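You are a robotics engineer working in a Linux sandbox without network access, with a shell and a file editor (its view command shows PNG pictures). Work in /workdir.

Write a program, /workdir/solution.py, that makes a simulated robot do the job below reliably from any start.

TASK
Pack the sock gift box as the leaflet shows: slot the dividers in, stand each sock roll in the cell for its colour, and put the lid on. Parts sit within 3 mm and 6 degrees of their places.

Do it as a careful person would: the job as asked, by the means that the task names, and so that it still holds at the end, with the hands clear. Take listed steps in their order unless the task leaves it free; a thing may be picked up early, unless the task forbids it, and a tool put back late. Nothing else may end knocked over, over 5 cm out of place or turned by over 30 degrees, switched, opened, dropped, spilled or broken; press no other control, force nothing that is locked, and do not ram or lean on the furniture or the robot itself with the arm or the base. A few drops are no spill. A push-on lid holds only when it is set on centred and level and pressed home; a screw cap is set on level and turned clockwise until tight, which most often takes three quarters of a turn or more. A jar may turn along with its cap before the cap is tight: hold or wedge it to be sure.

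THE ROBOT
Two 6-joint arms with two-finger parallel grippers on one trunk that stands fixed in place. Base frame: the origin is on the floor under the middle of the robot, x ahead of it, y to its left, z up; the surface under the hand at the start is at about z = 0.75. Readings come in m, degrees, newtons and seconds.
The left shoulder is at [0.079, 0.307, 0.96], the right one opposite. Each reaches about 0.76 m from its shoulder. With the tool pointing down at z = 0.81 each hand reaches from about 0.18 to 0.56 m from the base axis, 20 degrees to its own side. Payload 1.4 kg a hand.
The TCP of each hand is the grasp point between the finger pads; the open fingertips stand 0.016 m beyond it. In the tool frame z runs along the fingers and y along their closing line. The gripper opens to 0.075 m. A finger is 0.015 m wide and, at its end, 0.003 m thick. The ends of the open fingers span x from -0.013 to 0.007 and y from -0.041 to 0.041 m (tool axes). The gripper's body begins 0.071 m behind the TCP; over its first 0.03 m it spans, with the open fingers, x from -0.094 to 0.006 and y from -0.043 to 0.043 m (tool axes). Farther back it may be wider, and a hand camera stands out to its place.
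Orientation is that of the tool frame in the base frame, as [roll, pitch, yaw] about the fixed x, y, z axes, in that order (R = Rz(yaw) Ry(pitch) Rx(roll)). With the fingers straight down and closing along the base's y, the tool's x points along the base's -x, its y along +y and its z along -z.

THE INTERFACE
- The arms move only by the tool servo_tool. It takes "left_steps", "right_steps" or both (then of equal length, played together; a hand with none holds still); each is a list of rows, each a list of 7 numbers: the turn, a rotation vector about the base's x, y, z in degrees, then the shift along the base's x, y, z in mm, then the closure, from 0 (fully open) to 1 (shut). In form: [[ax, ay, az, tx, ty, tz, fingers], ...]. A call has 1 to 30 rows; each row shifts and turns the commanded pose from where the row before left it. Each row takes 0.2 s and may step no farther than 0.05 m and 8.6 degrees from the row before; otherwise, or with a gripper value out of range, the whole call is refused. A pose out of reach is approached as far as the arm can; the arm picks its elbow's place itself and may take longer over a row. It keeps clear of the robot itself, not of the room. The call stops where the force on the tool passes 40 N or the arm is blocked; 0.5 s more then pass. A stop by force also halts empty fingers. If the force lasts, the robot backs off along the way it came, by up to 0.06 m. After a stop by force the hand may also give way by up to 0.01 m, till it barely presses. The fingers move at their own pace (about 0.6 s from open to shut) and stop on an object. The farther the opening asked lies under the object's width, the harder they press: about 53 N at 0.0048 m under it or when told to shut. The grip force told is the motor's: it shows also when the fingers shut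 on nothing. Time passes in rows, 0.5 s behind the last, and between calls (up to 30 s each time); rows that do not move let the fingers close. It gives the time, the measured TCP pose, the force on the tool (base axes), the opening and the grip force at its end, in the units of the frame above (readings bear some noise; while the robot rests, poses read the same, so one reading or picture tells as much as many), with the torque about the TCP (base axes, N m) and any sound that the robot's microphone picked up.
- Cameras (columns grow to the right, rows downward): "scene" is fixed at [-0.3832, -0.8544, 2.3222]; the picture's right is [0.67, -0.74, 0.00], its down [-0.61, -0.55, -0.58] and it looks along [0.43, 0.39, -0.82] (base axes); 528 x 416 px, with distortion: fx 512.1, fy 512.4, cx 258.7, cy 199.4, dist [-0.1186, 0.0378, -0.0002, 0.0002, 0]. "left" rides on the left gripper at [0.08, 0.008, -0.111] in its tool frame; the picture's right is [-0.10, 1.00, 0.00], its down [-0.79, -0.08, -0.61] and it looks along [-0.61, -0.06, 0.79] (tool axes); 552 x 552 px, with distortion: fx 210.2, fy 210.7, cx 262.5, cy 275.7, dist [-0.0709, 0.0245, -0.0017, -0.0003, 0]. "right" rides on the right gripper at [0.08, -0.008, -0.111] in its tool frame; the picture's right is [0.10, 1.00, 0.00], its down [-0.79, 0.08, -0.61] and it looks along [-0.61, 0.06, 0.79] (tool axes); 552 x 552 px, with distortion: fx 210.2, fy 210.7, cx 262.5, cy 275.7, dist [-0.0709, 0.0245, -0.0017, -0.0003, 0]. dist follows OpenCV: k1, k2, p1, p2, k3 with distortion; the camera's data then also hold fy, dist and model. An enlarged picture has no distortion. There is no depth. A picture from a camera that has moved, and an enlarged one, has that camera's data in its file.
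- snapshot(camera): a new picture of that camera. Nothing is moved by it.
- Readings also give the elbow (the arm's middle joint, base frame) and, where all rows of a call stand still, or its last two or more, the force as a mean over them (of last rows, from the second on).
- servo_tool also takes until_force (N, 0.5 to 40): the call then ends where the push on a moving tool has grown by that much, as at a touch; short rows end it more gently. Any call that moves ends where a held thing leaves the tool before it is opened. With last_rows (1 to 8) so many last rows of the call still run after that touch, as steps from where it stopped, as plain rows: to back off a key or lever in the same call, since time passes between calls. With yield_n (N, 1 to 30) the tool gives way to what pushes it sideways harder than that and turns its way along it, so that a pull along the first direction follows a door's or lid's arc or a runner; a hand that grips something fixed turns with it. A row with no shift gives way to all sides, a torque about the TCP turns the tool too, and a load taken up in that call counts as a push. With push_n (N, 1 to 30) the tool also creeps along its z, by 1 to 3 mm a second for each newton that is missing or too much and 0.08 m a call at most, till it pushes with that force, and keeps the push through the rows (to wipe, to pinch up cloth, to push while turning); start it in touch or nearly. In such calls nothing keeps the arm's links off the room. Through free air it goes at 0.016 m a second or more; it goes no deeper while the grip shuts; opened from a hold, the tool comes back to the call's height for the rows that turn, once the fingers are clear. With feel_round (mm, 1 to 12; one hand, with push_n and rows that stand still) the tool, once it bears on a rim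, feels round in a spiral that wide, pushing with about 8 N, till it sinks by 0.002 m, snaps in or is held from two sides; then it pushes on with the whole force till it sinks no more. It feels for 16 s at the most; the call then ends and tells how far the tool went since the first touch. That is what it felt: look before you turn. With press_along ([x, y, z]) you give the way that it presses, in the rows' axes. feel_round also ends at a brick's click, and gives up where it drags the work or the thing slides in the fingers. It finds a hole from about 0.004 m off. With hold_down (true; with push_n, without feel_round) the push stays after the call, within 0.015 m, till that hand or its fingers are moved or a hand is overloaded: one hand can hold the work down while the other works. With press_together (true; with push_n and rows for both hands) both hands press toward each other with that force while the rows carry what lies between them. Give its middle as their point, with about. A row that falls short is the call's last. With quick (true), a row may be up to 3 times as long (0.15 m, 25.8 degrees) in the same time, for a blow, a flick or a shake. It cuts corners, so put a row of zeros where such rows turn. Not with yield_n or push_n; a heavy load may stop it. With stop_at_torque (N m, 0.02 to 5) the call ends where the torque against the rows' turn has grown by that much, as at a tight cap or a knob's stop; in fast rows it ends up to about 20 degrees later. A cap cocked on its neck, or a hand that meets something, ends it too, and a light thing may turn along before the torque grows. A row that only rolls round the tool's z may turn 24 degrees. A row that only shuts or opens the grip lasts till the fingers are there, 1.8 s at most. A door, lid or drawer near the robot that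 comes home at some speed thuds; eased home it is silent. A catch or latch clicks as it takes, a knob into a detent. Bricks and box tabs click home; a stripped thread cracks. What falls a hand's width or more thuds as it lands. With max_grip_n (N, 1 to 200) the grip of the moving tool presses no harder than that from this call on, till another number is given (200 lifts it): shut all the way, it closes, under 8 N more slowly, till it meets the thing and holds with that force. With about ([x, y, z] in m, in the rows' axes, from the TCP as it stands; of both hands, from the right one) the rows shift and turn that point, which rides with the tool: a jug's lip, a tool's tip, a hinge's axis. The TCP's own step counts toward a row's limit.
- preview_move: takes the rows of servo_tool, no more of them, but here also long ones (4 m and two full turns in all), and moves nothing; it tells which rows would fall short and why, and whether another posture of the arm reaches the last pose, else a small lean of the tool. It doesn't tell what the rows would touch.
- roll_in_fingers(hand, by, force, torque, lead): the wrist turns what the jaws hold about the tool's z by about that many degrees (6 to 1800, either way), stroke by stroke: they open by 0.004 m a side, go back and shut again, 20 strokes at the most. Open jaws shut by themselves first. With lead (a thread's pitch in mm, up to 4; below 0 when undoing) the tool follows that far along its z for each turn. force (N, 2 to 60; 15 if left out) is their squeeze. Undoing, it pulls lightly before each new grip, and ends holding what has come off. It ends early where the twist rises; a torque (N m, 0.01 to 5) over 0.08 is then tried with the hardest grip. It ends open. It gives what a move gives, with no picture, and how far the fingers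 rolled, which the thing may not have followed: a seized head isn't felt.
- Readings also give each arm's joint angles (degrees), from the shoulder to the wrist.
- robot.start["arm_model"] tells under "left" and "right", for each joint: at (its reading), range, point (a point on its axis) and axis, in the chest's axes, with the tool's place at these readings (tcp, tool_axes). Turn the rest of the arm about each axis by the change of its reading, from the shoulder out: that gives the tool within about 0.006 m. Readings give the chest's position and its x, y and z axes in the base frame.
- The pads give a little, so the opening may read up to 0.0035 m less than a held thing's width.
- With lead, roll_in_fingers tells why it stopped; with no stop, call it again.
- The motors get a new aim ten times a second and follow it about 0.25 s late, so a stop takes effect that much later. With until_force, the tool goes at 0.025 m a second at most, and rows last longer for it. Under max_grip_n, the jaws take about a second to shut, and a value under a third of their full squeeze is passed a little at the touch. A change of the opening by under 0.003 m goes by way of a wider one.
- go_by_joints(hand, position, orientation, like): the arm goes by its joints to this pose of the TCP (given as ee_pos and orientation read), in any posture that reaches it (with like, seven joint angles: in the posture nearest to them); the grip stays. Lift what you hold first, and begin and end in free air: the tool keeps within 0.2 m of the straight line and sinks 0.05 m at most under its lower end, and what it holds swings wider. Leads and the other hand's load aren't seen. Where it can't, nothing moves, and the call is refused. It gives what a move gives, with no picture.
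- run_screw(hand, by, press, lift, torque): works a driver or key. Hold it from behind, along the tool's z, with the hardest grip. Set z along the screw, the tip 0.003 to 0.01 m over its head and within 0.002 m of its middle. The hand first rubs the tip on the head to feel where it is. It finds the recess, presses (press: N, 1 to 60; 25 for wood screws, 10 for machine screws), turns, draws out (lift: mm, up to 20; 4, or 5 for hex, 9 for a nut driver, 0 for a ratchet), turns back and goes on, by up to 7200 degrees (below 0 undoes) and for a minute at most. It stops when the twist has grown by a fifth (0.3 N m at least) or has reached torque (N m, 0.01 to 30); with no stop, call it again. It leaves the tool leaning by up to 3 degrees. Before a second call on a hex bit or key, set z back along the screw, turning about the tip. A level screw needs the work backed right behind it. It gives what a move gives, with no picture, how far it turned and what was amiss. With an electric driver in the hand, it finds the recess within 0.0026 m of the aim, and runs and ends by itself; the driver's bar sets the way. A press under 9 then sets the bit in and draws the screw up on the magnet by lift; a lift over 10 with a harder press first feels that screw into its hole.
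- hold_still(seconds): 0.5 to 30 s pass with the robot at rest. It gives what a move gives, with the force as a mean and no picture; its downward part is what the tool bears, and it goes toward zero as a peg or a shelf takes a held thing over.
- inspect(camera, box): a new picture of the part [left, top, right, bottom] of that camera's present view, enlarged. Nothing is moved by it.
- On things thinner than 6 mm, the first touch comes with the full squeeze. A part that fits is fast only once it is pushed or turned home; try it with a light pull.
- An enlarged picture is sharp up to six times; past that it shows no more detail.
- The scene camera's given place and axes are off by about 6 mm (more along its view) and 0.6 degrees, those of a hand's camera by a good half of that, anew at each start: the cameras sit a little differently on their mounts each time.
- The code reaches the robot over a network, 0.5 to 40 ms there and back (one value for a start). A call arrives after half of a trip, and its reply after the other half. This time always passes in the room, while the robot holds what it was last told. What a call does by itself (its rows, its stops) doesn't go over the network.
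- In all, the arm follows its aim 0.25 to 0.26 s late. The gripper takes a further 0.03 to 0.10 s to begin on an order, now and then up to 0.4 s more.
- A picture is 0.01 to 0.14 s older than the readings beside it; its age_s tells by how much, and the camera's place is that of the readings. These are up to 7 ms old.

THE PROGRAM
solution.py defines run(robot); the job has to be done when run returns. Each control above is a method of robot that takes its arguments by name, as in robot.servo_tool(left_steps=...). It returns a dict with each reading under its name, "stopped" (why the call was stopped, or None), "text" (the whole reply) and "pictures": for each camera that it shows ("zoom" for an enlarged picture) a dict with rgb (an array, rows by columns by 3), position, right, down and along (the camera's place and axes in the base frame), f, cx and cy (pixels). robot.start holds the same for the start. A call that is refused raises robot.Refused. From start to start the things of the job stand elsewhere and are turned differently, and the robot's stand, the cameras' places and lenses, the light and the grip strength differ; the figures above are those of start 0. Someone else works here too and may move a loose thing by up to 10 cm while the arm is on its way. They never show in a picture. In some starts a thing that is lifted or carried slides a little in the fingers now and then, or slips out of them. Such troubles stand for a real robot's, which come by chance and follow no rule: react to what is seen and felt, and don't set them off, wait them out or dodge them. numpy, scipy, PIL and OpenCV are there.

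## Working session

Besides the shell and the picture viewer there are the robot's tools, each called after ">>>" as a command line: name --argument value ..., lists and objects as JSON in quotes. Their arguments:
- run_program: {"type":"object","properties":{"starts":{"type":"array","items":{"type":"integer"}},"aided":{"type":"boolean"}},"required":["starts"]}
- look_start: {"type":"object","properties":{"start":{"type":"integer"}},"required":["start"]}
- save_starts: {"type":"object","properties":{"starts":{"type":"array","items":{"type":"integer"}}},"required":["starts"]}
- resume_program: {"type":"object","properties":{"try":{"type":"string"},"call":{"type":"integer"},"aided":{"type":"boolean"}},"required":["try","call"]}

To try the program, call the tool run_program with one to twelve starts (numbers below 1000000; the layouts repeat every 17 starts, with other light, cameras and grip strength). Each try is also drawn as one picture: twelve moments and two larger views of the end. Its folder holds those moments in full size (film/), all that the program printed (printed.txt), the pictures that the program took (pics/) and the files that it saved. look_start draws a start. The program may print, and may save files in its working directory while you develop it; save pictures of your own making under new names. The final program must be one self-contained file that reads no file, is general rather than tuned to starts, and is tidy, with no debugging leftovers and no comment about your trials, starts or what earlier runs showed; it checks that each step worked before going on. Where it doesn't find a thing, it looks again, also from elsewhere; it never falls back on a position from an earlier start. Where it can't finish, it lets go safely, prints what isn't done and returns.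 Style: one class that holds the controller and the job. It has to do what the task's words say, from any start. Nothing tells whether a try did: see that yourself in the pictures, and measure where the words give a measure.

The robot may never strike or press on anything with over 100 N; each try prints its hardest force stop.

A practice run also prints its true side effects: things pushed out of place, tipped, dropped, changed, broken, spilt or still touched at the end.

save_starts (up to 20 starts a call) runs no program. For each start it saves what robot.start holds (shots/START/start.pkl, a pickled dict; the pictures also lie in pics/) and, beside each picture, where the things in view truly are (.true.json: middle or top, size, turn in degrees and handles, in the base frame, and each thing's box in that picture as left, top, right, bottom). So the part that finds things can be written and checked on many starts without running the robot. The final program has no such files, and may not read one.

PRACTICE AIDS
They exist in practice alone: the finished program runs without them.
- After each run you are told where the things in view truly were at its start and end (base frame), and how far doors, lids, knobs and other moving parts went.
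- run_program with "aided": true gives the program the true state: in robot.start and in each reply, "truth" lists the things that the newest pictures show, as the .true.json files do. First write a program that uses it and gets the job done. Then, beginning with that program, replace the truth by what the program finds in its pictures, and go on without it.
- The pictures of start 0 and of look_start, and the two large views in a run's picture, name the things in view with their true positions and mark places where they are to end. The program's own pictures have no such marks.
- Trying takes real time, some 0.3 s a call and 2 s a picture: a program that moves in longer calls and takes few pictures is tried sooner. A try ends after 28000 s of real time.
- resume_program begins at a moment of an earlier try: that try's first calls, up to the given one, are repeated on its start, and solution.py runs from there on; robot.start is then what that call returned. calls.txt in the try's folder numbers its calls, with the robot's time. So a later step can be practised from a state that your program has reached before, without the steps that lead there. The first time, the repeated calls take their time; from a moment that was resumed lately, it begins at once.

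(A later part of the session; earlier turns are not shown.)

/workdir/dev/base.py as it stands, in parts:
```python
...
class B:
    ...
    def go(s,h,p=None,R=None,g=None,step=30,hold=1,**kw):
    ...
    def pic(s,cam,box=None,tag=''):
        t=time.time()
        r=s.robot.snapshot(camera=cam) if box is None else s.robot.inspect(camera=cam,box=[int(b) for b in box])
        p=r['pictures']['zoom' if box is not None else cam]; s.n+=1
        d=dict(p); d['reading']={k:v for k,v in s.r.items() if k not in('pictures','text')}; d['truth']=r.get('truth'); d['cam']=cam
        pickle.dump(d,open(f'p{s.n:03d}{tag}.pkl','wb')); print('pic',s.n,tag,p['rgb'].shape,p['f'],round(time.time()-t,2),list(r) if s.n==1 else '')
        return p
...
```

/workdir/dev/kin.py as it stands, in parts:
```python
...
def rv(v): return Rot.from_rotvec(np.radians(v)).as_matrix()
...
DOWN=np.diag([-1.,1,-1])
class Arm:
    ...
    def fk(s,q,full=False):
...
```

```bash
cd /workdir
cd dev; python3 - <<'E'
import pickle,glob,cv2,numpy as np
L=[];M=[]
for s in (0,3,5,7,13,14):
    for f in sorted(glob.glob(f'../runs/005_start{s}/p*.pkl')):
        p=pickle.load(open(f,'rb'))
        for t in p['truth']:
            if 'lid' in t['name'] and s==5 and '028' in f: print(t)
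            if 'gift' in t['name'] and s==0: print(f[-14:],t['centre'],end='; ')
        if 'leaflet' in f: L.append(p['rgb'])
cv2.imwrite('a.png',np.vstack([np.hstack(L[:3]),np.hstack(L[3:])])[...,::-1])
E
```

```text
/p001scene.pkl [0.39, -0.2, 0.771]; 002leaflet.pkl [0.39, -0.2, 0.771]; /p003rolls.pkl [0.39, -0.2, 0.771]; t0/p004box.pkl [0.39, -0.2, 0.771]; 0/p005fing.pkl [0.39, -0.2, 0.771]; 0/p006fing.pkl [0.39, -0.2, 0.771]; 0/p007fing.pkl [0.39, -0.2, 0.771]; t0/p008box.pkl [0.337, -0.229, 0.771]; t0/p009box.pkl [0.327, -0.234, 0.771]; t0/p010box.pkl [0.327, -0.234, 0.771]; t0/p011box.pkl [0.327, -0.234, 0.771]; t0/p012box.pkl [0.327, -0.234, 0.771]; t0/p013box.pkl [0.327, -0.234, 0.771]; t0/p014box.pkl [0.327, -0.234, 0.771]; t0/p015box.pkl [0.327, -0.234, 0.771]; t0/p016box.pkl [0.327, -0.234, 0.771]; 0/p017rack.pkl [0.327, -0.234, 0.771]; 0/p018rack.pkl [0.327, -0.234, 0.771]; t0/p019lid.pkl [0.327, -0.234, 0.771]; t0/p020lid.pkl [0.327, -0.234, 0.771]; /p021rolls.pkl [0.327, -0.234, 0.771]; 0/p022fing.pkl [0.327, -0.234, 0.771]; 0/p023fing.pkl [0.327, -0.234, 0.771]; 0/p024fing.pkl [0.327, -0.234, 0.771]; /p025rolls.pkl [0.327, -0.234, 0.771]; /p026rolls.pkl [0.327, -0.234, 0.771]; t0/p027box.pkl [0.327, -0.234, 0.771]; t0/p028box.pkl [0.327, -0.234, 0.771]; 
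```

View /workdir/dev/a.png

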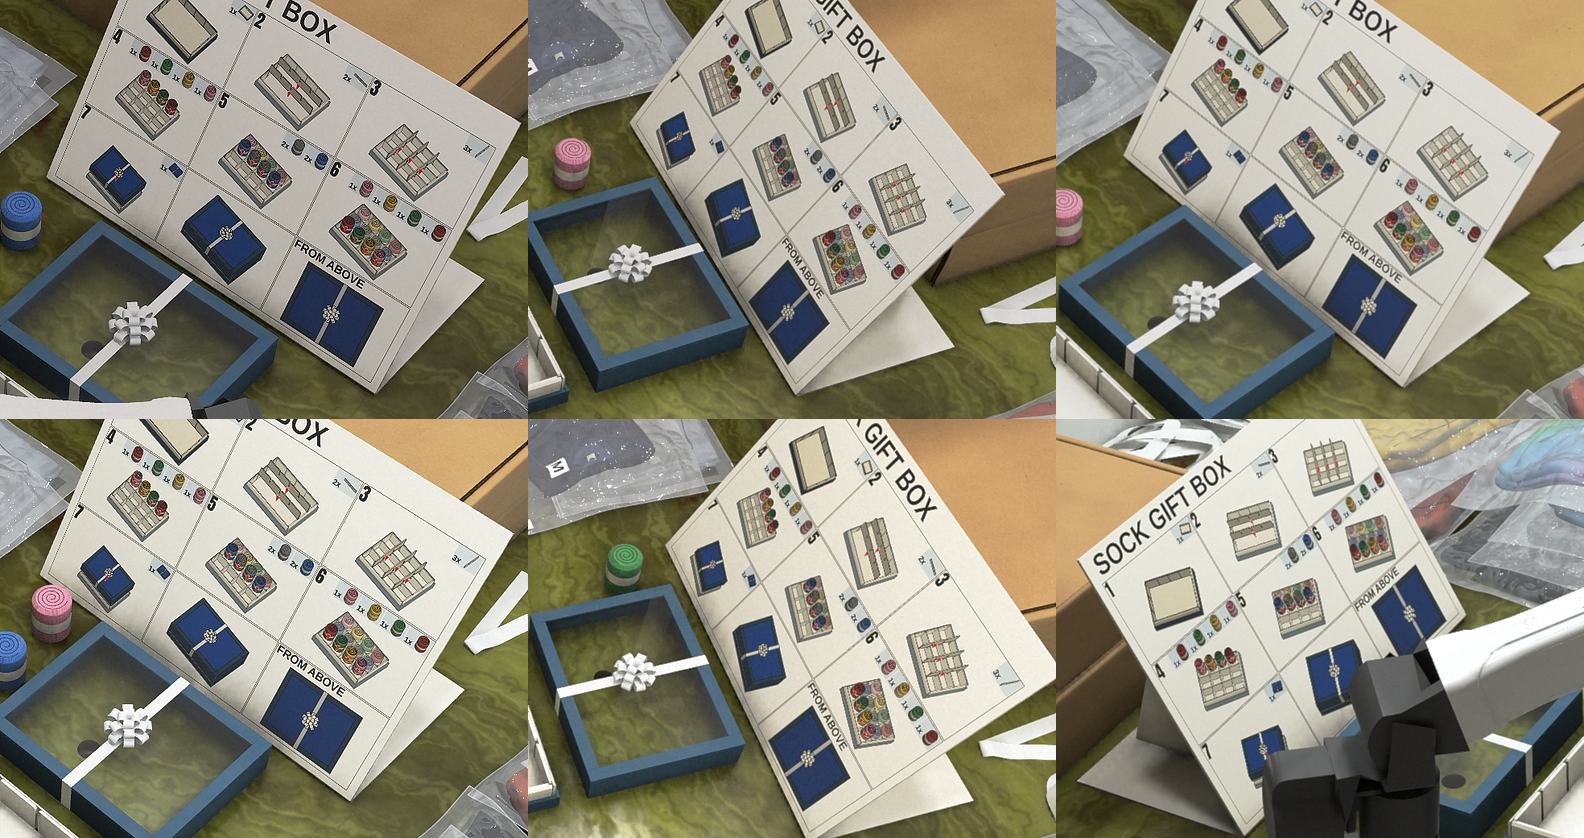

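```bash
cd /workdir/dev; cat > geo.py <<'E'
import pickle,cv2,glob,numpy as np
from kin import *
from scipy.optimize import least_squares
from scipy.ndimage import map_coordinates, gaussian_filter
np.set_printoptions(precision=2,suppress=True,linewidth=160)
def load(f):
    p=pickle.load(open(f,'rb')); p['name']=f
    p['R']=Rot.from_matrix(np.array([p['right'],p['down'],p['along']]).T).as_matrix()
    t=[t for t in p['truth'] if t['name']=='gift box']
    if t:
        t=t[0]; p['o']=np.r_[t['centre'][:2],.75]*1000; p['t']=p['position']*1000-p['o']
    return p
def proj(p,R,t,P):
    Pc=(P-t)@R
    return p['f']*Pc[:,:2]/np.maximum(Pc[:,2:],1)+[p['cx'],p['cy']]
def pose(p,x): return rv(x[:3])@p['R'],p['t']+x[3:]
G=dict(xo=82,yo=107.5,xi=75,yi=100.5,zl=40,zf=4,gw=2.1,pitch=51,zb=22,xw=79.5,yw=105)
def model(g,t):
    E=[] # a,b,side(bright),name
    for ax,(o,i,B,oo,ii,n) in enumerate([(g['xo'],g['xi'],86.5,g['yo'],g['yi'],4),(g['yo'],g['yi'],112,g['xo'],g['xi'],3)]):
        for s in(-1,1):
            V=lambda a,b,z:np.array([s*a,b,z] if ax==0 else [b,s*a,z],float)
            c=s*t[ax]
            E.append((V(o,-oo+5,42),V(o,oo-5,42),V(-1,0,0),'rim',30))
            if c>B+15:
                E.append((V(o,-oo+5,g['zb']),V(o,oo-5,g['zb']),V(0,0,1),'blue',20))
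            if c<i-25:
                for k in range(n):
                    m=(k-(n-1)/2)*g['pitch']
                    E.append((V(i,m-18,g['zl']),V(i,m+18,g['zl']),V(1,0,0),'liner',6))
                for k in range(n-1):
                    m=(k-(n-2)/2)*g['pitch']
                    for q in(-1,1): E.append((V(i,m+q*g['gw'],10),V(i,m+q*g['gw'],34),V(0,q,0),'groove',6))
                    E.append((V(i,m-.7,g['zf']),V(i,m+.7,g['zf']),V(-1,0,0),'floor',2))
    P=[];T=[];S=[];N=[]
    for a,b,s,nm,n in E:
        for u in np.linspace(0,1,n): P.append(a+u*(b-a));T.append((b-a)/np.linalg.norm(b-a));S.append(s);N.append(nm)
    return np.array(P),np.array(T),np.array(S),np.array(N)
def normals(p,R,t,P,T,S):
    uv=proj(p,R,t,P); d=proj(p,R,t,P+.1*T)-uv; d/=np.linalg.norm(d,axis=1)[:,None]+1e-12; n=np.c_[-d[:,1],d[:,0]]
    n*=np.sign(((proj(p,R,t,P+.1*S)-uv)*n).sum(1))[:,None]
    return uv,n,d
def search(img,uv,n,d,reach):
    o=np.arange(-reach-1,reach+1.01,.5)
    X=uv[:,None,None]+o[None,:,None,None]*n[:,None,None]+np.array([-1.5,0,1.5])[None,None,:,None]*d[:,None,None]
    pr=map_coordinates(img,[X[...,1],X[...,0]],order=1,cval=np.nan).mean(2)
    g=np.nan_to_num(pr[:,2:]-pr[:,:-2]); o=o[1:-1]
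    pk=(g[:,1:-1]>=g[:,:-2])&(g[:,1:-1]>g[:,2:])
    sc=g[:,1:-1]*pk*np.exp(-.5*(o[1:-1]/(reach*.7))**2); k=sc.argmax(1)+1; i=np.arange(len(k))
    a,b,c=g[i,k-1],g[i,k],g[i,k+1]
    return o[k]+.25*(a-c)/np.minimum(a-2*b+c,-1e-6),(sc.max(1)>4)&np.isfinite(pr).all(1)&(pr.min(1)>8)
def coarse(p):
    img=gaussian_filter(p['img'],2); gy,gx=np.gradient(img); m=np.hypot(gx,gy)+4; gx/=m; gy/=m
    P,T,S,N=model(G,p['t']); k=N=='rim'; best=(-1e9,)
    for roll in np.arange(-6,6.1,1.5):
      for dz in(-10,-3,3,10):
        R=p['R']@rv([0,0,roll]); t=p['t']+[0,0,dz]; uv0,n,d=normals(p,R,t,P[k],T[k],S[k])
        A=np.array([[a,b,0] for a in np.arange(-8,8.1,.5) for b in np.arange(-8,8.1,.5)]); Q=Rot.from_rotvec(A,degrees=True).as_matrix()
        Pc=np.einsum('ni,kij->knj',(P[k]-t)@R,Q); uv=np.rint(p['f']*Pc[...,:2]/Pc[...,2:]+[p['cx'],p['cy']]).astype(int).clip(0,551)
        sc=(gx[uv[...,1],uv[...,0]]*n[:,0]+gy[uv[...,1],uv[...,0]]*n[:,1]).sum(1); j=sc.argmax()
        if sc[j]>best[0]: best=(sc[j],R@Q[j],t)
    return np.r_[Rot.from_matrix(best[1]@p['R'].T).as_rotvec(degrees=True),best[2]-p['t']]
def match(p,g,reach,only=None):
    R,t=pose(p,p['x']); P,T,S,N=model(g,t); uv,n,d=normals(p,R,t,P,T,S); o,ok=search(p['img'],uv,n,d,reach)
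    if only: ok&=np.isin(N,only)
    p['m']=(uv+o[:,None]*n,n,ok,t,N)
def res(p,x,g,P=None):
    q,n,ok,t0,N=p['m']; R,t=pose(p,x)
    if P is None: P=model(g,t0)[0]
    return ((proj(p,R,t,P)-q)*n).sum(1)[ok]
if __name__=='__main__':
    pics=[load(f) for f in sorted(glob.glob('../runs/005_*/p*box.pkl')) if '028' not in f and '0/p008' not in f]
    for p in pics:
        p['img']=gaussian_filter(p['rgb'][...,2].astype(float),.5); p['x']=coarse(p)
        for reach in(8,5,3):
            match(p,G,reach,['rim']); P=model(G,p['m'][3])[0]
            p['x']=least_squares(lambda x:np.r_[res(p,x,G,P),x*.05],p['x'],loss='cauchy',f_scale=reach/6).x
    pics=[p for p in pics if (abs(res(p,p['x'],G))<.7).sum()>70]; print(len(pics))
    g=dict(G); keys=['xo','yo','xi','yi','zl','zf','gw','zb']
    for reach in(4,3,2,2,1.5):
        H=np.zeros((8,8));b=np.zeros(8);J=[]
        for p in pics:
            match(p,g,reach); r=res(p,p['x'],g); w=1/(1+(r/(reach/6))**2); P=model(g,p['m'][3])[0]
            Jx=np.array([(res(p,p['x']+e*.01,g,P)-r)/.01 for e in np.eye(6)]).T; Jg=np.array([(res(p,p['x'],{**g,k:g[k]+.01})-r)/.01 for k in keys]).T
            K=np.linalg.solve(Jx.T@(w[:,None]*Jx),Jx.T*w); A=Jg-Jx@K@Jg; H+=A.T@(w[:,None]*A); b+=A.T@(w*r); J.append((K,Jg,r))
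        d=-np.linalg.solve(H+1e-3*np.eye(8),b)
        for k,v in zip(keys,d): g[k]+=v
        for p,(K,Jg,r) in zip(pics,J): p['x']=p['x']-K@(r+Jg@d)
        print({k:round(float(v),2) for k,v in g.items()})
    r=np.concatenate([res(p,p['x'],g) for p in pics]); N=np.concatenate([p['m'][4][p['m'][2]] for p in pics])
    for n in set(N): print(n,(N==n).sum(),np.percentile(r[N==n],[10,25,50,75,90]))
    pickle.dump([{k:v for k,v in p.items() if k not in('rgb','img','m')} for p in pics],open('geo.pkl','wb'))
E
time python3 geo.py; python3 - <<'E'
from geo import *
for p in pickle.load(open('geo.pkl','rb')):
    if not any(s in p['name'] for s in('t3/','t5/','t14/')): continue
    h=p['cam']; R,t=pose(p,p['x']); tcp=np.array(p['reading'][h+'_ee_pos'])*1000-p['o']
    print(p['name'][12:-7],h[0],p['x'][:3],'tcp err',t+R@p['R'].T@(tcp-p['t'])-tcp)
E
```

```text
53
{'xo': 82.21, 'yo': 107.56, 'xi': 75.89, 'yi': 101.57, 'zl': 41.29, 'zf': 4.6, 'gw': 1.94, 'pitch': 51.0, 'zb': 24.39, 'xw': 79.5, 'yw': 105.0}
{'xo': 82.33, 'yo': 107.71, 'xi': 76.44, 'yi': 102.01, 'zl': 41.62, 'zf': 4.92, 'gw': 1.9, 'pitch': 51.0, 'zb': 24.6, 'xw': 79.5, 'yw': 105.0}
{'xo': 82.37, 'yo': 107.76, 'xi': 76.59, 'yi': 102.1, 'zl': 41.75, 'zf': 4.99, 'gw': 1.89, 'pitch': 51.0, 'zb': 24.62, 'xw': 79.5, 'yw': 105.0}
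{'xo': 82.39, 'yo': 107.8, 'xi': 76.67, 'yi': 102.14, 'zl': 41.83, 'zf': 5.02, 'gw': 1.9, 'pitch': 51.0, 'zb': 24.63, 'xw': 79.5, 'yw': 105.0}
{'xo': 82.39, 'yo': 107.81, 'xi': 76.7, 'yi': 102.15, 'zl': 41.87, 'zf': 5.03, 'gw': 1.9, 'pitch': 51.0, 'zb': 24.64, 'xw': 79.5, 'yw': 105.0}
rim 5465 [-0.42 -0.16  0.01  0.14  0.37]
groove 3592 [-0.4  -0.16  0.01  0.2   0.51]
blue 172 [-1.02 -0.2   0.02  0.32  0.62]
liner 2512 [-1.   -0.6  -0.13  0.12  0.41]
floor 694 [-0.36 -0.15  0.1   0.49  0.86]
start14/p004 r [ 1.01 -0.9  -2.39] tcp err [-1.98 -0.49  4.84]
start14/p008 r [ 0.88 -0.98 -2.21] tcp err [-3.   -0.42  4.67]
start14/p009 r [ 1.06 -0.62 -2.28] tcp err [-3.44 -2.03  3.68]
start14/p010 r [ 1.26 -1.11 -2.06] tcp err [-3.44 -1.73  5.22]
start14/p011 r [ 1.   -0.4  -1.92] tcp err [-5.02 -2.49  5.01]
start14/p012 r [ 1.35 -0.86 -2.24] tcp err [-0.78 -2.25  4.32]
start14/p013 r [ 0.89 -1.02 -2.41] tcp err [2.11 1.39 3.25]
start14/p014 r [ 0.87 -1.08 -2.17] tcp err [1.01 2.09 3.46]
start14/p015 r [ 0.94 -1.19 -2.27] tcp err [1.24 1.66 3.13]
start14/p016 r [ 0.91 -1.08 -2.18] tcp err [0.65 2.65 3.72]
start14/p027 l [-2.9  -0.4  -0.19] tcp err [-3.53 -2.2   5.35]
start3/p004 r [ 1.69 -0.72 -4.17] tcp err [-0.86 -1.61  4.56]
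start3/p008 r [ 1.84  0.71 -4.  ] tcp err [ 3.43 -2.79  1.41]
start3/p009 r [ 1.85  0.54 -3.73] tcp err [ 0.01 -3.52  2.55]
start3/p010 r [ 2.23  0.57 -3.43] tcp err [ 1.87 -0.73  1.93]
start3/p012 r [ 2.13  0.68 -3.77] tcp err [ 0.51 -1.26  0.38]
start3/p013 r [ 1.44  0.54 -4.11] tcp err [-1.34 -2.11  0.36]
start3/p014 r [ 1.47  0.38 -3.87] tcp err [-2.45  0.07  0.37]
start3/p015 r [ 1.47  0.49 -4.06] tcp err [-0.51 -1.74 -0.49]
start3/p016 r [ 1.49  0.39 -3.85] tcp err [-2.52  0.13  0.31]
start3/p027 l [-0.16 -0.52 -0.2 ] tcp err [ 3.83 -2.83  1.57]
start5/p004 r [-1.48  4.01 -3.16] tcp err [  2.93 -14.38  -0.95]
start5/p008 r [-1.68  4.21 -3.05] tcp err [  1.97 -15.81  -0.98]
start5/p009 r [-1.59  4.03 -2.77] tcp err [ -0.02 -18.75  -4.1 ]
start5/p010 r [-1.39  3.98 -3.08] tcp err [ -3.24 -13.23  -2.66]
start5/p011 r [-1.4   4.5  -2.25] tcp err [ -1.46 -17.    -8.07]
start5/p012 r [-2.41  3.93 -3.3 ] tcp err [  1.42 -17.69  -4.27]
start5/p013 r [-2.91  3.72 -3.21] tcp err [  5.51 -18.36  -3.43]
start5/p014 r [-4.27  3.64 -2.68] tcp err [  5.26 -14.62  -0.86]
start5/p015 r [-3.15  3.52 -3.12] tcp err [  5.44 -18.94  -3.08]
start5/p016 r [-2.86  3.58 -2.89] tcp err [  4.52 -16.58  -3.45]
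start5/p027 l [ 0.89 -0.69  2.12] tcp err [3.75 2.91 2.45]
real	0m33.011s
user	0m36.522s
sys	0m0.496s
```

```bash
cd /workdir/dev
python3 - <<'E'
from geo import *
import collections
G=collections.defaultdict(list)
for p in pickle.load(open('geo.pkl','rb')):
    if p['cam']=='right' and 't0/' not in p['name']: G[p['name'].split('/')[2]].append(p)
for k,ps in G.items():
    st=pickle.load(open(f'../shots/{k[9:]}/start.pkl','rb')); A=Arm(st,'right')
    def f(x,show=False):
        out=[]
        for p in ps:
            q=np.radians(p['reading']['right_joint angles'])[[0,1,3,4,5,6]]
            a,Ra=A.fk(q); b,Rb=A.fk(q+np.radians(x[:6])); a*=1000;b*=1000; D=Rb@Ra.T
            R,t=pose(p,p['x']); B=rv([0,0,x[8]]); R=B@R; t=B@t+p['o']+[x[6],x[7],0]
            tcp=np.array(p['reading']['right_ee_pos'])*1000
            tm=t+R@(p['R'].T@(tcp-p['position']*1000)+x[9:12])
            e=np.r_[tm-(b+D@(tcp-a)),Rot.from_matrix(R@rv(x[12:15])@(D@p['R']).T).as_rotvec(degrees=True)]
            out.append(e)
        if show: return np.array(out)
        return np.r_[(np.array(out)/[1,1,1,.3,.3,.3]).ravel(),x[:6]/2,x[6:9]/.3,x[9:12]/3,x[12:]/.3]
    r=least_squares(f,np.zeros(15),loss='soft_l1'); print(k,r.x); e=f(r.x,True); print('  rms',np.sqrt((e**2).mean(0)),'max',abs(e).max(0))
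L=[]
for f in ['3/p005','3/p006','3/p007','14/p022','14/p023','14/p024']:
    p=load(f'../runs/005_start{f}fing.pkl'); h=p['cam']; r=p['reading']; Q=Rot.from_euler('xyz',r[h+'_orientation'],degrees=True).as_matrix(); w=r[h+'_opening']*500
    im=p['rgb'].copy()
    for s in(-1,1):
        for uv in proj(p,p['R'],p['position']*1000,np.array([[7,s*w,16],[0,s*w,0],[-13,s*w,16]])@Q.T+np.array(r[h+'_ee_pos'])*1000): cv2.circle(im,tuple(np.rint(uv).astype(int)),2,(255,0,0),-1)
    L.append((255*(im[100:360,30:520]/255)**.6).astype(np.uint8))
cv2.imwrite('a.png',np.vstack([np.hstack(L[:3]),np.hstack(L[3:])])[...,::-1])
E
cd ..; cat > solution.py <<'E'
import sys; sys.path.insert(0,'/workdir/dev')
from base import *
def run(robot):
    sys.stdout=open('log.txt','w')
    b=B(robot)
    b.go('right',[0.36,-0.1,0.92],DOWN)
    b.go('left',[0.36,0.12,1.03],rv([0,0,-90])@rv([0,-45,0])@DOWN)
    b.pic('left',[140,40,400,300],'side')
    b.go('right',g=1,hold=4);b.pic('left',[230,160,310,240],'side')
    b.go('right',None,rv([0,0,-80])@DOWN,g=0.44); b.pic('left',[140,40,400,300],'side');b.pic('left',[230,160,310,240],'side')
    sys.stdout.flush()
E
```

```text
005_start13 [ 0.07  2.75 -3.23  3.15  1.24 -0.58 -0.14 -0.05  0.04  0.04 -2.15  2.56 -0.04 -0.04 -0.01]
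  rms [1.56 1.17 2.21 0.17 0.62 0.11] max [4.1  2.26 6.14 0.33 1.79 0.18]
005_start14 [ 0.45 -1.29  1.93 -2.07  0.13  2.46  0.06  0.03  0.15  4.8  -1.31  3.5  -0.07  0.09  0.  ]
  rms [0.43 0.6  1.04 0.21 0.13 0.11] max [0.8  1.19 1.9  0.54 0.28 0.19]
005_start3 [-0.82 -1.26  1.11 -0.27 -1.55  3.22  0.07  0.05 -0.08  2.05  1.14 -3.99 -0.01  0.03 -0.04]
  rms [1.49 0.98 0.91 0.12 0.39 0.14] max [2.4  1.54 2.45 0.25 1.06 0.25]
005_start5 [-1.88  3.21 -2.06  2.77 -0.64  1.12 -0.14 -0.11 -0.01  2.24 -4.97 10.66 -0.55 -0.23 -0.24]
  rms [1.02 1.66 1.4  0.47 0.16 0.22] max [1.65 3.72 3.24 1.42 0.33 0.4 ]
005_start7 [ 0.38 -0.95  1.34 -1.65  1.02  0.68  0.03  0.    0.11 -1.07 -1.95 -2.31  0.1   0.51  0.26]
  rms [0.62 0.49 0.29 0.17 0.06 0.12] max [0.95 0.97 0.48 0.42 0.13 0.25]
```

View /workdir/dev/a.png

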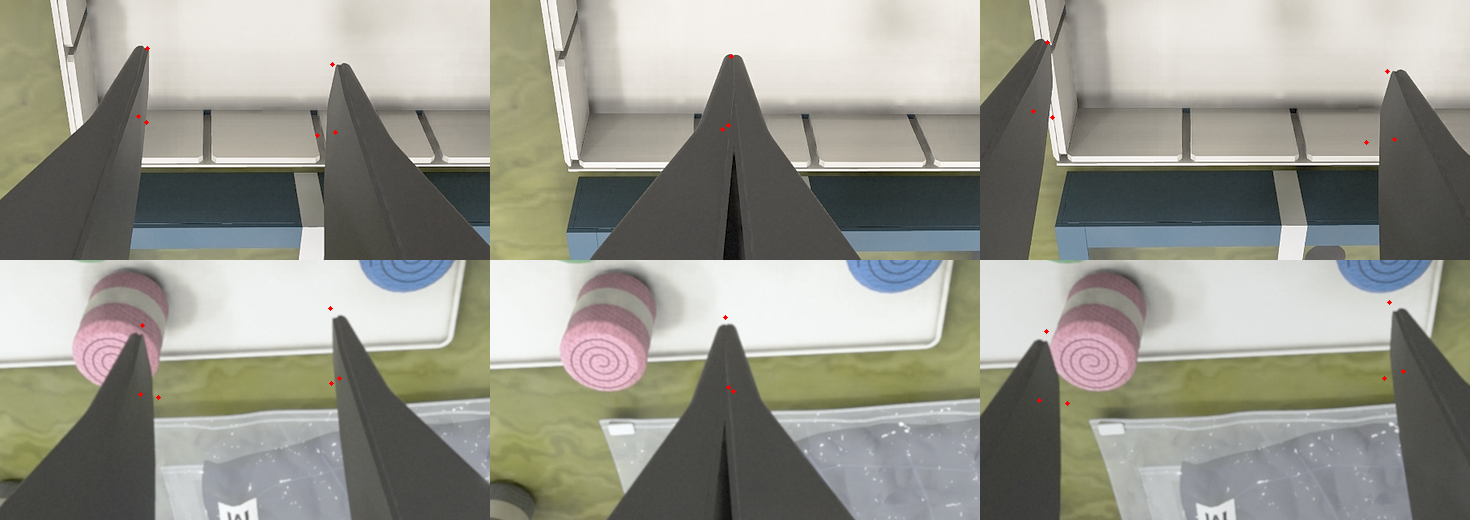

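>>> run_program --starts '[8]' --aided true

```text
start 8: the program ran to its end; ended at 10 s after 8 calls; force stops 0; side effects: none; picture: runs/006_start8/film.png
truly, at the start (base frame, m): gift box middle [0.44, -0.15, 0.771], turned -90.0 degrees; long divider middle [0.49, -0.465, 0.772], turned -90.0 degrees; long divider middle [0.53, -0.465, 0.772], turned -90.0 degrees; short divider middle [0.37, -0.465, 0.772], turned -90.0 degrees; short divider middle [0.41, -0.465, 0.772], turned -90.0 degrees; short divider middle [0.45, -0.465, 0.772], turned -90.0 degrees; pink sock roll middle [0.45, 0.063, 0.78], turned -90.0 degrees; yellow sock roll middle [0.379, 0.131, 0.78], turned -53.0 degrees; green sock roll middle [0.521, 0.199, 0.78], turned -16.0 degrees; red sock roll middle [0.379, 0.267, 0.78], turned 21.0 degrees; blue sock roll middle [0.519, 0.356, 0.776], turned 92.0 degrees; grey sock roll middle [0.701, 0.01, 0.776], turned 2.0 degrees; grey sock roll middle [0.379, 0.063, 0.78], turned 132.0 degrees; blue sock roll middle [0.521, 0.267, 0.78], turned 169.0 degrees; red sock roll middle [0.449, 0.177, 0.78], turned -104.0 degrees; green sock roll middle [0.448, 0.4, 0.776], turned 178.0 degrees
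truly, at the end (base frame, m): gift box middle [0.44, -0.15, 0.771], turned -90.0 degrees; long divider middle [0.49, -0.465, 0.772], turned -90.0 degrees; long divider middle [0.53, -0.465, 0.772], turned -90.0 degrees; short divider middle [0.37, -0.465, 0.772], turned -90.0 degrees; short divider middle [0.41, -0.465, 0.772], turned -90.0 degrees; short divider middle [0.45, -0.465, 0.772], turned -90.0 degrees; pink sock roll middle [0.45, 0.063, 0.78], turned -90.0 degrees; yellow sock roll middle [0.379, 0.131, 0.78], turned -53.0 degrees; green sock roll middle [0.521, 0.199, 0.78], turned -16.0 degrees; red sock roll middle [0.379, 0.267, 0.78], turned 21.0 degrees; blue sock roll middle [0.519, 0.356, 0.776], turned 92.0 degrees; grey sock roll middle [0.701, 0.01, 0.776], turned 2.0 degrees; grey sock roll middle [0.379, 0.063, 0.78], turned 132.0 degrees; blue sock roll middle [0.521, 0.267, 0.78], turned 169.0 degrees; red sock roll middle [0.449, 0.177, 0.78], turned -104.0 degrees; green sock roll middle [0.448, 0.4, 0.776], turned 178.0 degrees
```

```bash
cd /workdir/dev; python3 - <<'E'
from geo import *
L=[]
for k,f in enumerate(sorted(glob.glob('../runs/006_start8/p*.pkl'))):
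    p=load(f); h='right'; r=p['reading']; Q=Rot.from_euler('xyz',r[h+'_orientation'],degrees=True).as_matrix()
    im=(255*(p['rgb']/255)**.55).astype(np.uint8)
    s=20 if k in(0,2) else 10
    P=np.array([[a,0,z] if k<2 else [0,a,z] for a in range(-100,101,s) for z in range(-140,21,s)],float)
    for uv,q in zip(proj(p,p['R'],p['position']*1000,P@Q.T+np.array(r[h+'_ee_pos'])*1000),P): cv2.circle(im,tuple(np.rint(uv).astype(int)),3 if not q.any() else 1,(255,0,0),-1)
    L.append(im[::-1,::-1])
cv2.imwrite('a.png',np.vstack([np.hstack(L[:2]),np.hstack(L[2:])])[...,::-1])
E
```

```text
(no output)
```

View /workdir/dev/a.png

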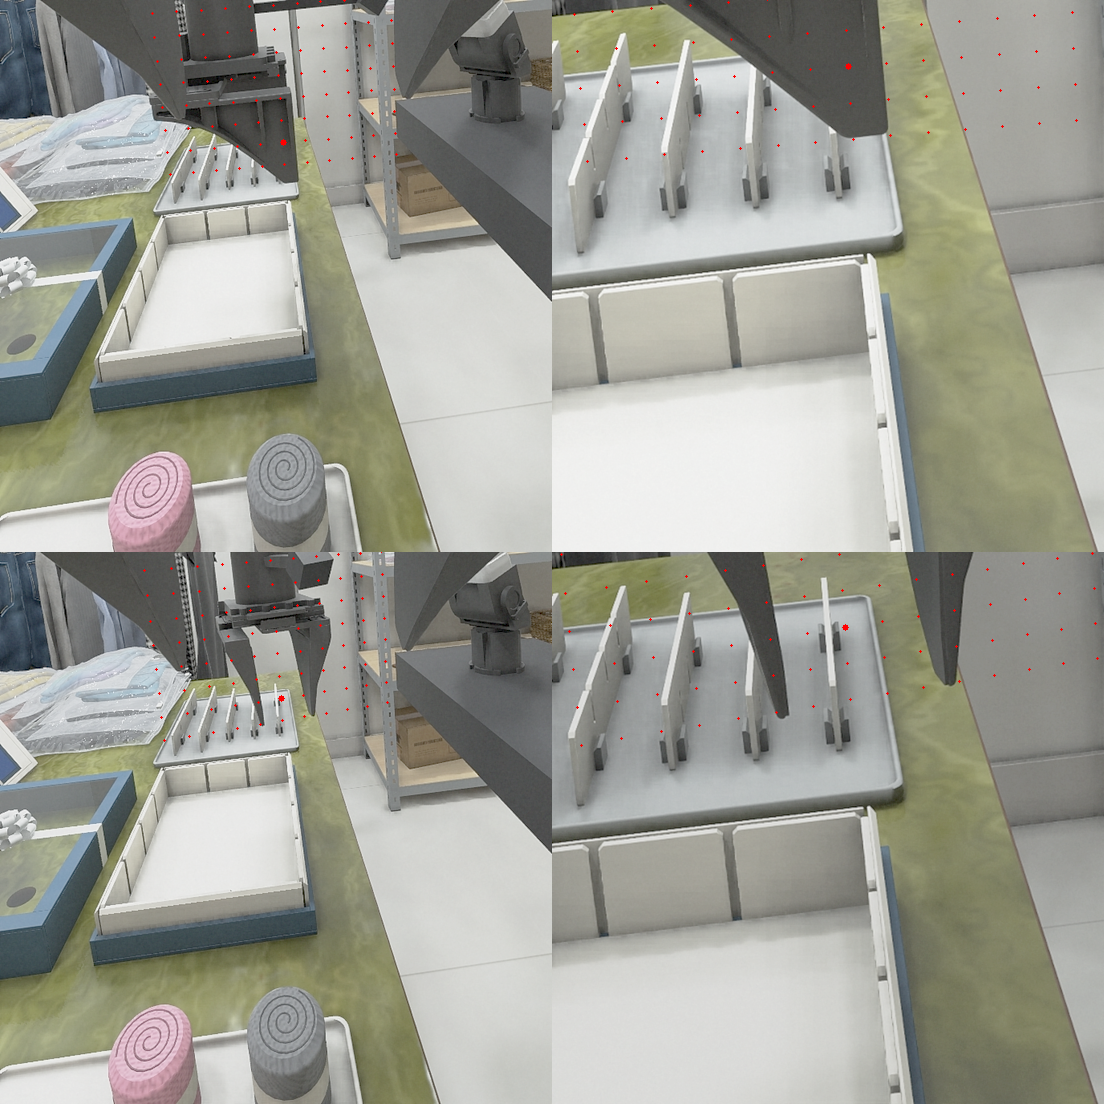

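```bash
cd /workdir/dev
python3 - <<'E'
from geo import *
L=[load(f'../runs/005_start{s}/p018rack.pkl')['rgb'] for s in (3,5,7,14)]+[load(f'../runs/005_start{s}lid.pkl')['rgb'] for s in ('3/p019','5/p019','14/p019','13/p020')]
L=[cv2.resize(a,(400,400),interpolation=cv2.INTER_AREA) for a in L]
cv2.imwrite('a.png',np.vstack([np.hstack(L[:4]),np.hstack(L[4:])])[...,::-1])
def ray(s,uv):
    p=pickle.load(open(f'../shots/{s}/start.pkl','rb'))['pictures']['scene']
    K=np.array([[p['f'],0,p['cx']],[0,p['fy'],p['cy']],[0,0,1]]); x=cv2.undistortPoints(np.array([[uv]],float),K,p['dist']).ravel()
    d=x[0]*p['right']+x[1]*p['down']+p['along']; return p['position'],d/np.linalg.norm(d)
def tri(obs):
    A=0;b=0
    for s,uv in obs:
        o,d=ray(s,uv); M=np.eye(3)-np.outer(d,d); A=A+M; b=b+M@o
    return np.linalg.solve(A,b)*1000
print('platform front right top',tri([(1,(759-528,296)),(8,(1461-1056,1135-832)),(0,(274,293)),(4,(962-528,634-416))]))
E
```

```text
platform front right top [ 162.19 -436.46  856.01]
```

View /workdir/dev/a.png

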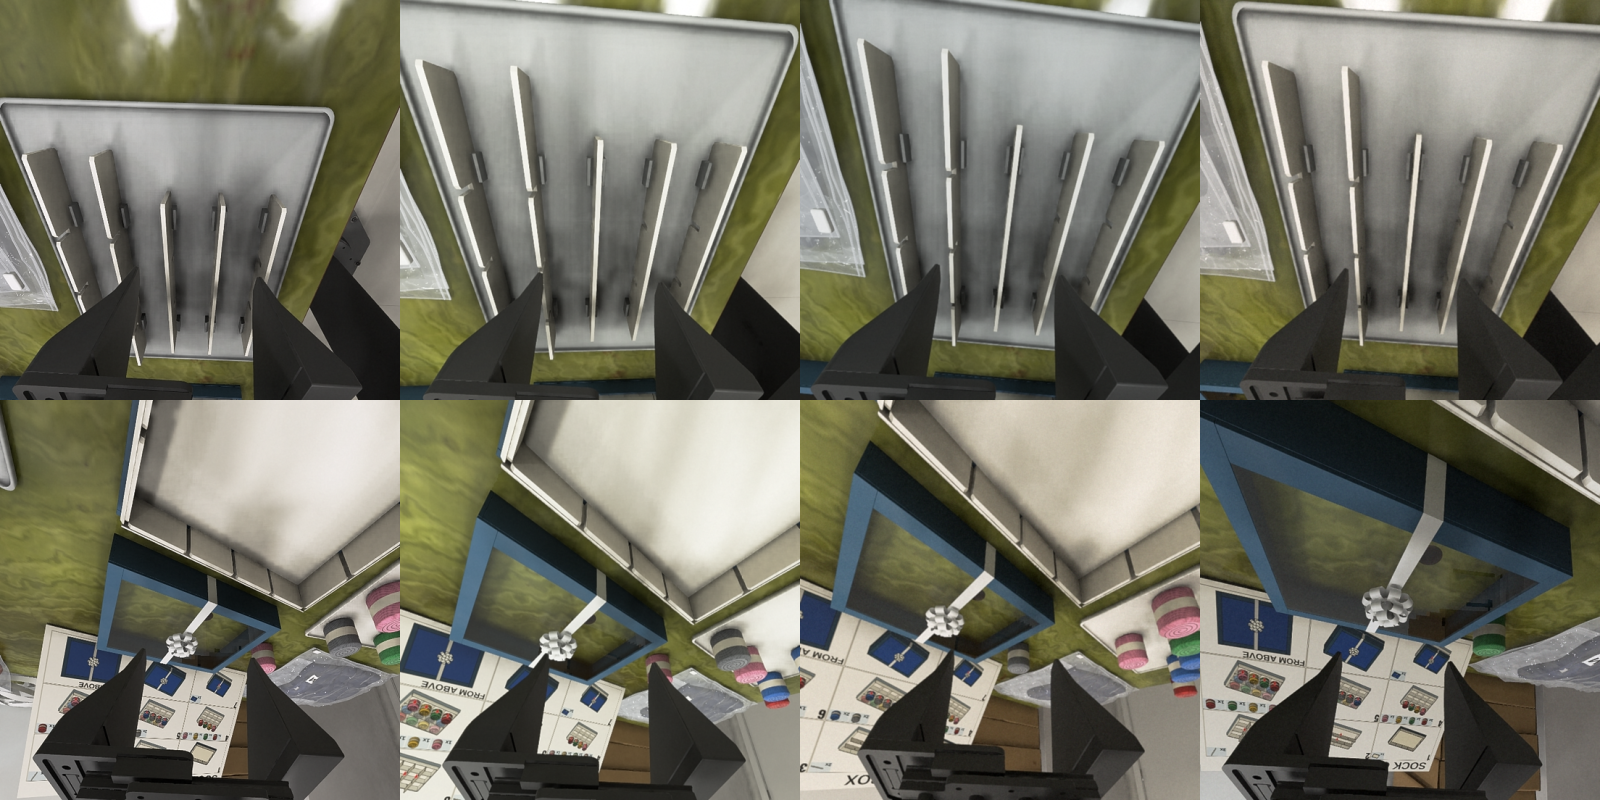

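```bash
cd /workdir/dev
python3 - <<'E'
from geo import *
# finger silhouette, measured from the saved pictures
from scipy import ndimage as ni
def tips(p):
    h=p['cam']; r=p['reading']; Q=Rot.from_euler('xyz',r[h+'_orientation'],degrees=True).as_matrix(); w=r[h+'_opening']*500
    p['Rm']=Q.T@p['R']; p['tm']=Q.T@(p['position']-r[h+'_ee_pos'])*1000; p['w']=w
    p['img']=gaussian_filter(np.log(p['rgb'].max(2)+20.)*60,.6)
def fm(g,w):
    P=[];T=[];S=[]
    for s in(-1,1):
        for a,b,side,n in [((7,g[0],14),(7,g[1],-4),(0,1,0),10),((7,g[2],-12),(7,g[3],-30),(0,1,0),8),((-5,g[4],14),(-30,g[5],-10),(0,-1,0),10),((7,.8,16),(7,1.6,16),(1,0,1),3)]:
            f=lambda v:np.array([v[0],s*(w+v[1]),v[2]])
            a,b=f(a),f(b)
            for u in np.linspace(0,1,n): P.append(a+u*(b-a));T.append((b-a)/np.linalg.norm(b-a));S.append(np.array(side)*[1,s,1])
    return np.array(P),np.array(T),np.array(S)
cams=[]
for s in(0,3,5,7,13,14):
    for a in(5,22):
        ps=[load(f'../runs/005_start{s}/p{k:03d}fing.pkl') for k in(a,a+2)]
        for p in ps: tips(p)
        cams.append(ps)
g=np.array([3,6.5,10,21,0,0.]); X=np.zeros((12,3))
for c,ps in enumerate(cams):
    best=-1e9
    grid=np.array([[a,b,d] for a in np.arange(-8,8.1,.5) for b in np.arange(-8,8.1,.5) for d in np.arange(-9,9.1,3)])@ps[0]['Rm'].T; sc=0
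    for p in ps:
        gy,gx=np.gradient(gaussian_filter(p['img'],2)); P,T,S=fm(g,p['w']); uv,n,d=normals(p,p['Rm'],p['tm'],P,T,S)
        Pc=(P[None]-p['tm']-grid[:,None])@p['Rm']; uv=np.rint(p['f']*Pc[...,:2]/Pc[...,2:]+[p['cx'],p['cy']]).astype(int).clip(0,551)
        sc=sc+(gx[uv[...,1],uv[...,0]]*n[:,0]+gy[uv[...,1],uv[...,0]]*n[:,1]).sum(1)
    X[c]=grid[sc.argmax()]
for reach in(8,5,3,2):
    for c,ps in enumerate(cams):
        for p in ps:
            P,T,S=fm(g,p['w']); uv,n,d=normals(p,p['Rm'],p['tm']+X[c],P,T,S); o,ok=search(p['img'],uv,n,d,reach); p['m']=(uv+o[:,None]*n,n,ok)
    def f(v): return np.concatenate([((proj(p,p['Rm'],p['tm']+v[6+3*c:9+3*c],fm(v[:6],p['w'])[0])-p['m'][0])*p['m'][1]).sum(1)[p['m'][2]] for c,ps in enumerate(cams) for p in ps])
    r=least_squares(f,np.r_[g,X.ravel()],loss='cauchy',f_scale=reach/5,max_nfev=8); g=r.x[:6]; X=r.x[6:].reshape(-1,3)
print(g,np.percentile(abs(r.fun),[50,90]),len(r.fun)); print('mount corr mean',X.mean(0),'sd',X.std(0)); print(np.array([ps[0]['tm']+x for ps,x in zip(cams,X)]).T)
print(np.array([ps[0]['tm'] for ps in cams]).T)
E
```

```text
[ 2.89  6.09  7.8  21.53 -0.45  0.86] [0.41 1.22] 1042
mount corr mean [ 0.11 -0.53  2.31] sd [2.18 2.49 2.48]
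[[  83.52   82.8    79.55   76.33   82.21   77.9    76.94   82.86   80.37   81.09   82.6    80.49]
 [  -9.46    5.13   -8.63    6.95  -10.48   11.14   -8.96   11.19   -6.08    8.29  -13.12    7.65]
 [-106.42 -110.83 -110.37 -103.88 -108.83 -109.58 -108.37 -108.01 -106.32 -110.66 -113.79 -107.44]]
[[  80.74   80.49   80.91   80.4    80.45   80.42   79.51   80.22   80.54   80.18   81.25   80.2 ]
 [  -7.19    7.57   -8.07    7.61   -7.34    7.7    -8.08    8.04   -7.89    7.56   -7.7     7.82]
 [-111.73 -110.4  -111.8  -110.31 -111.52 -110.52 -111.68 -110.49 -111.48 -110.37 -111.5  -110.44]]
```

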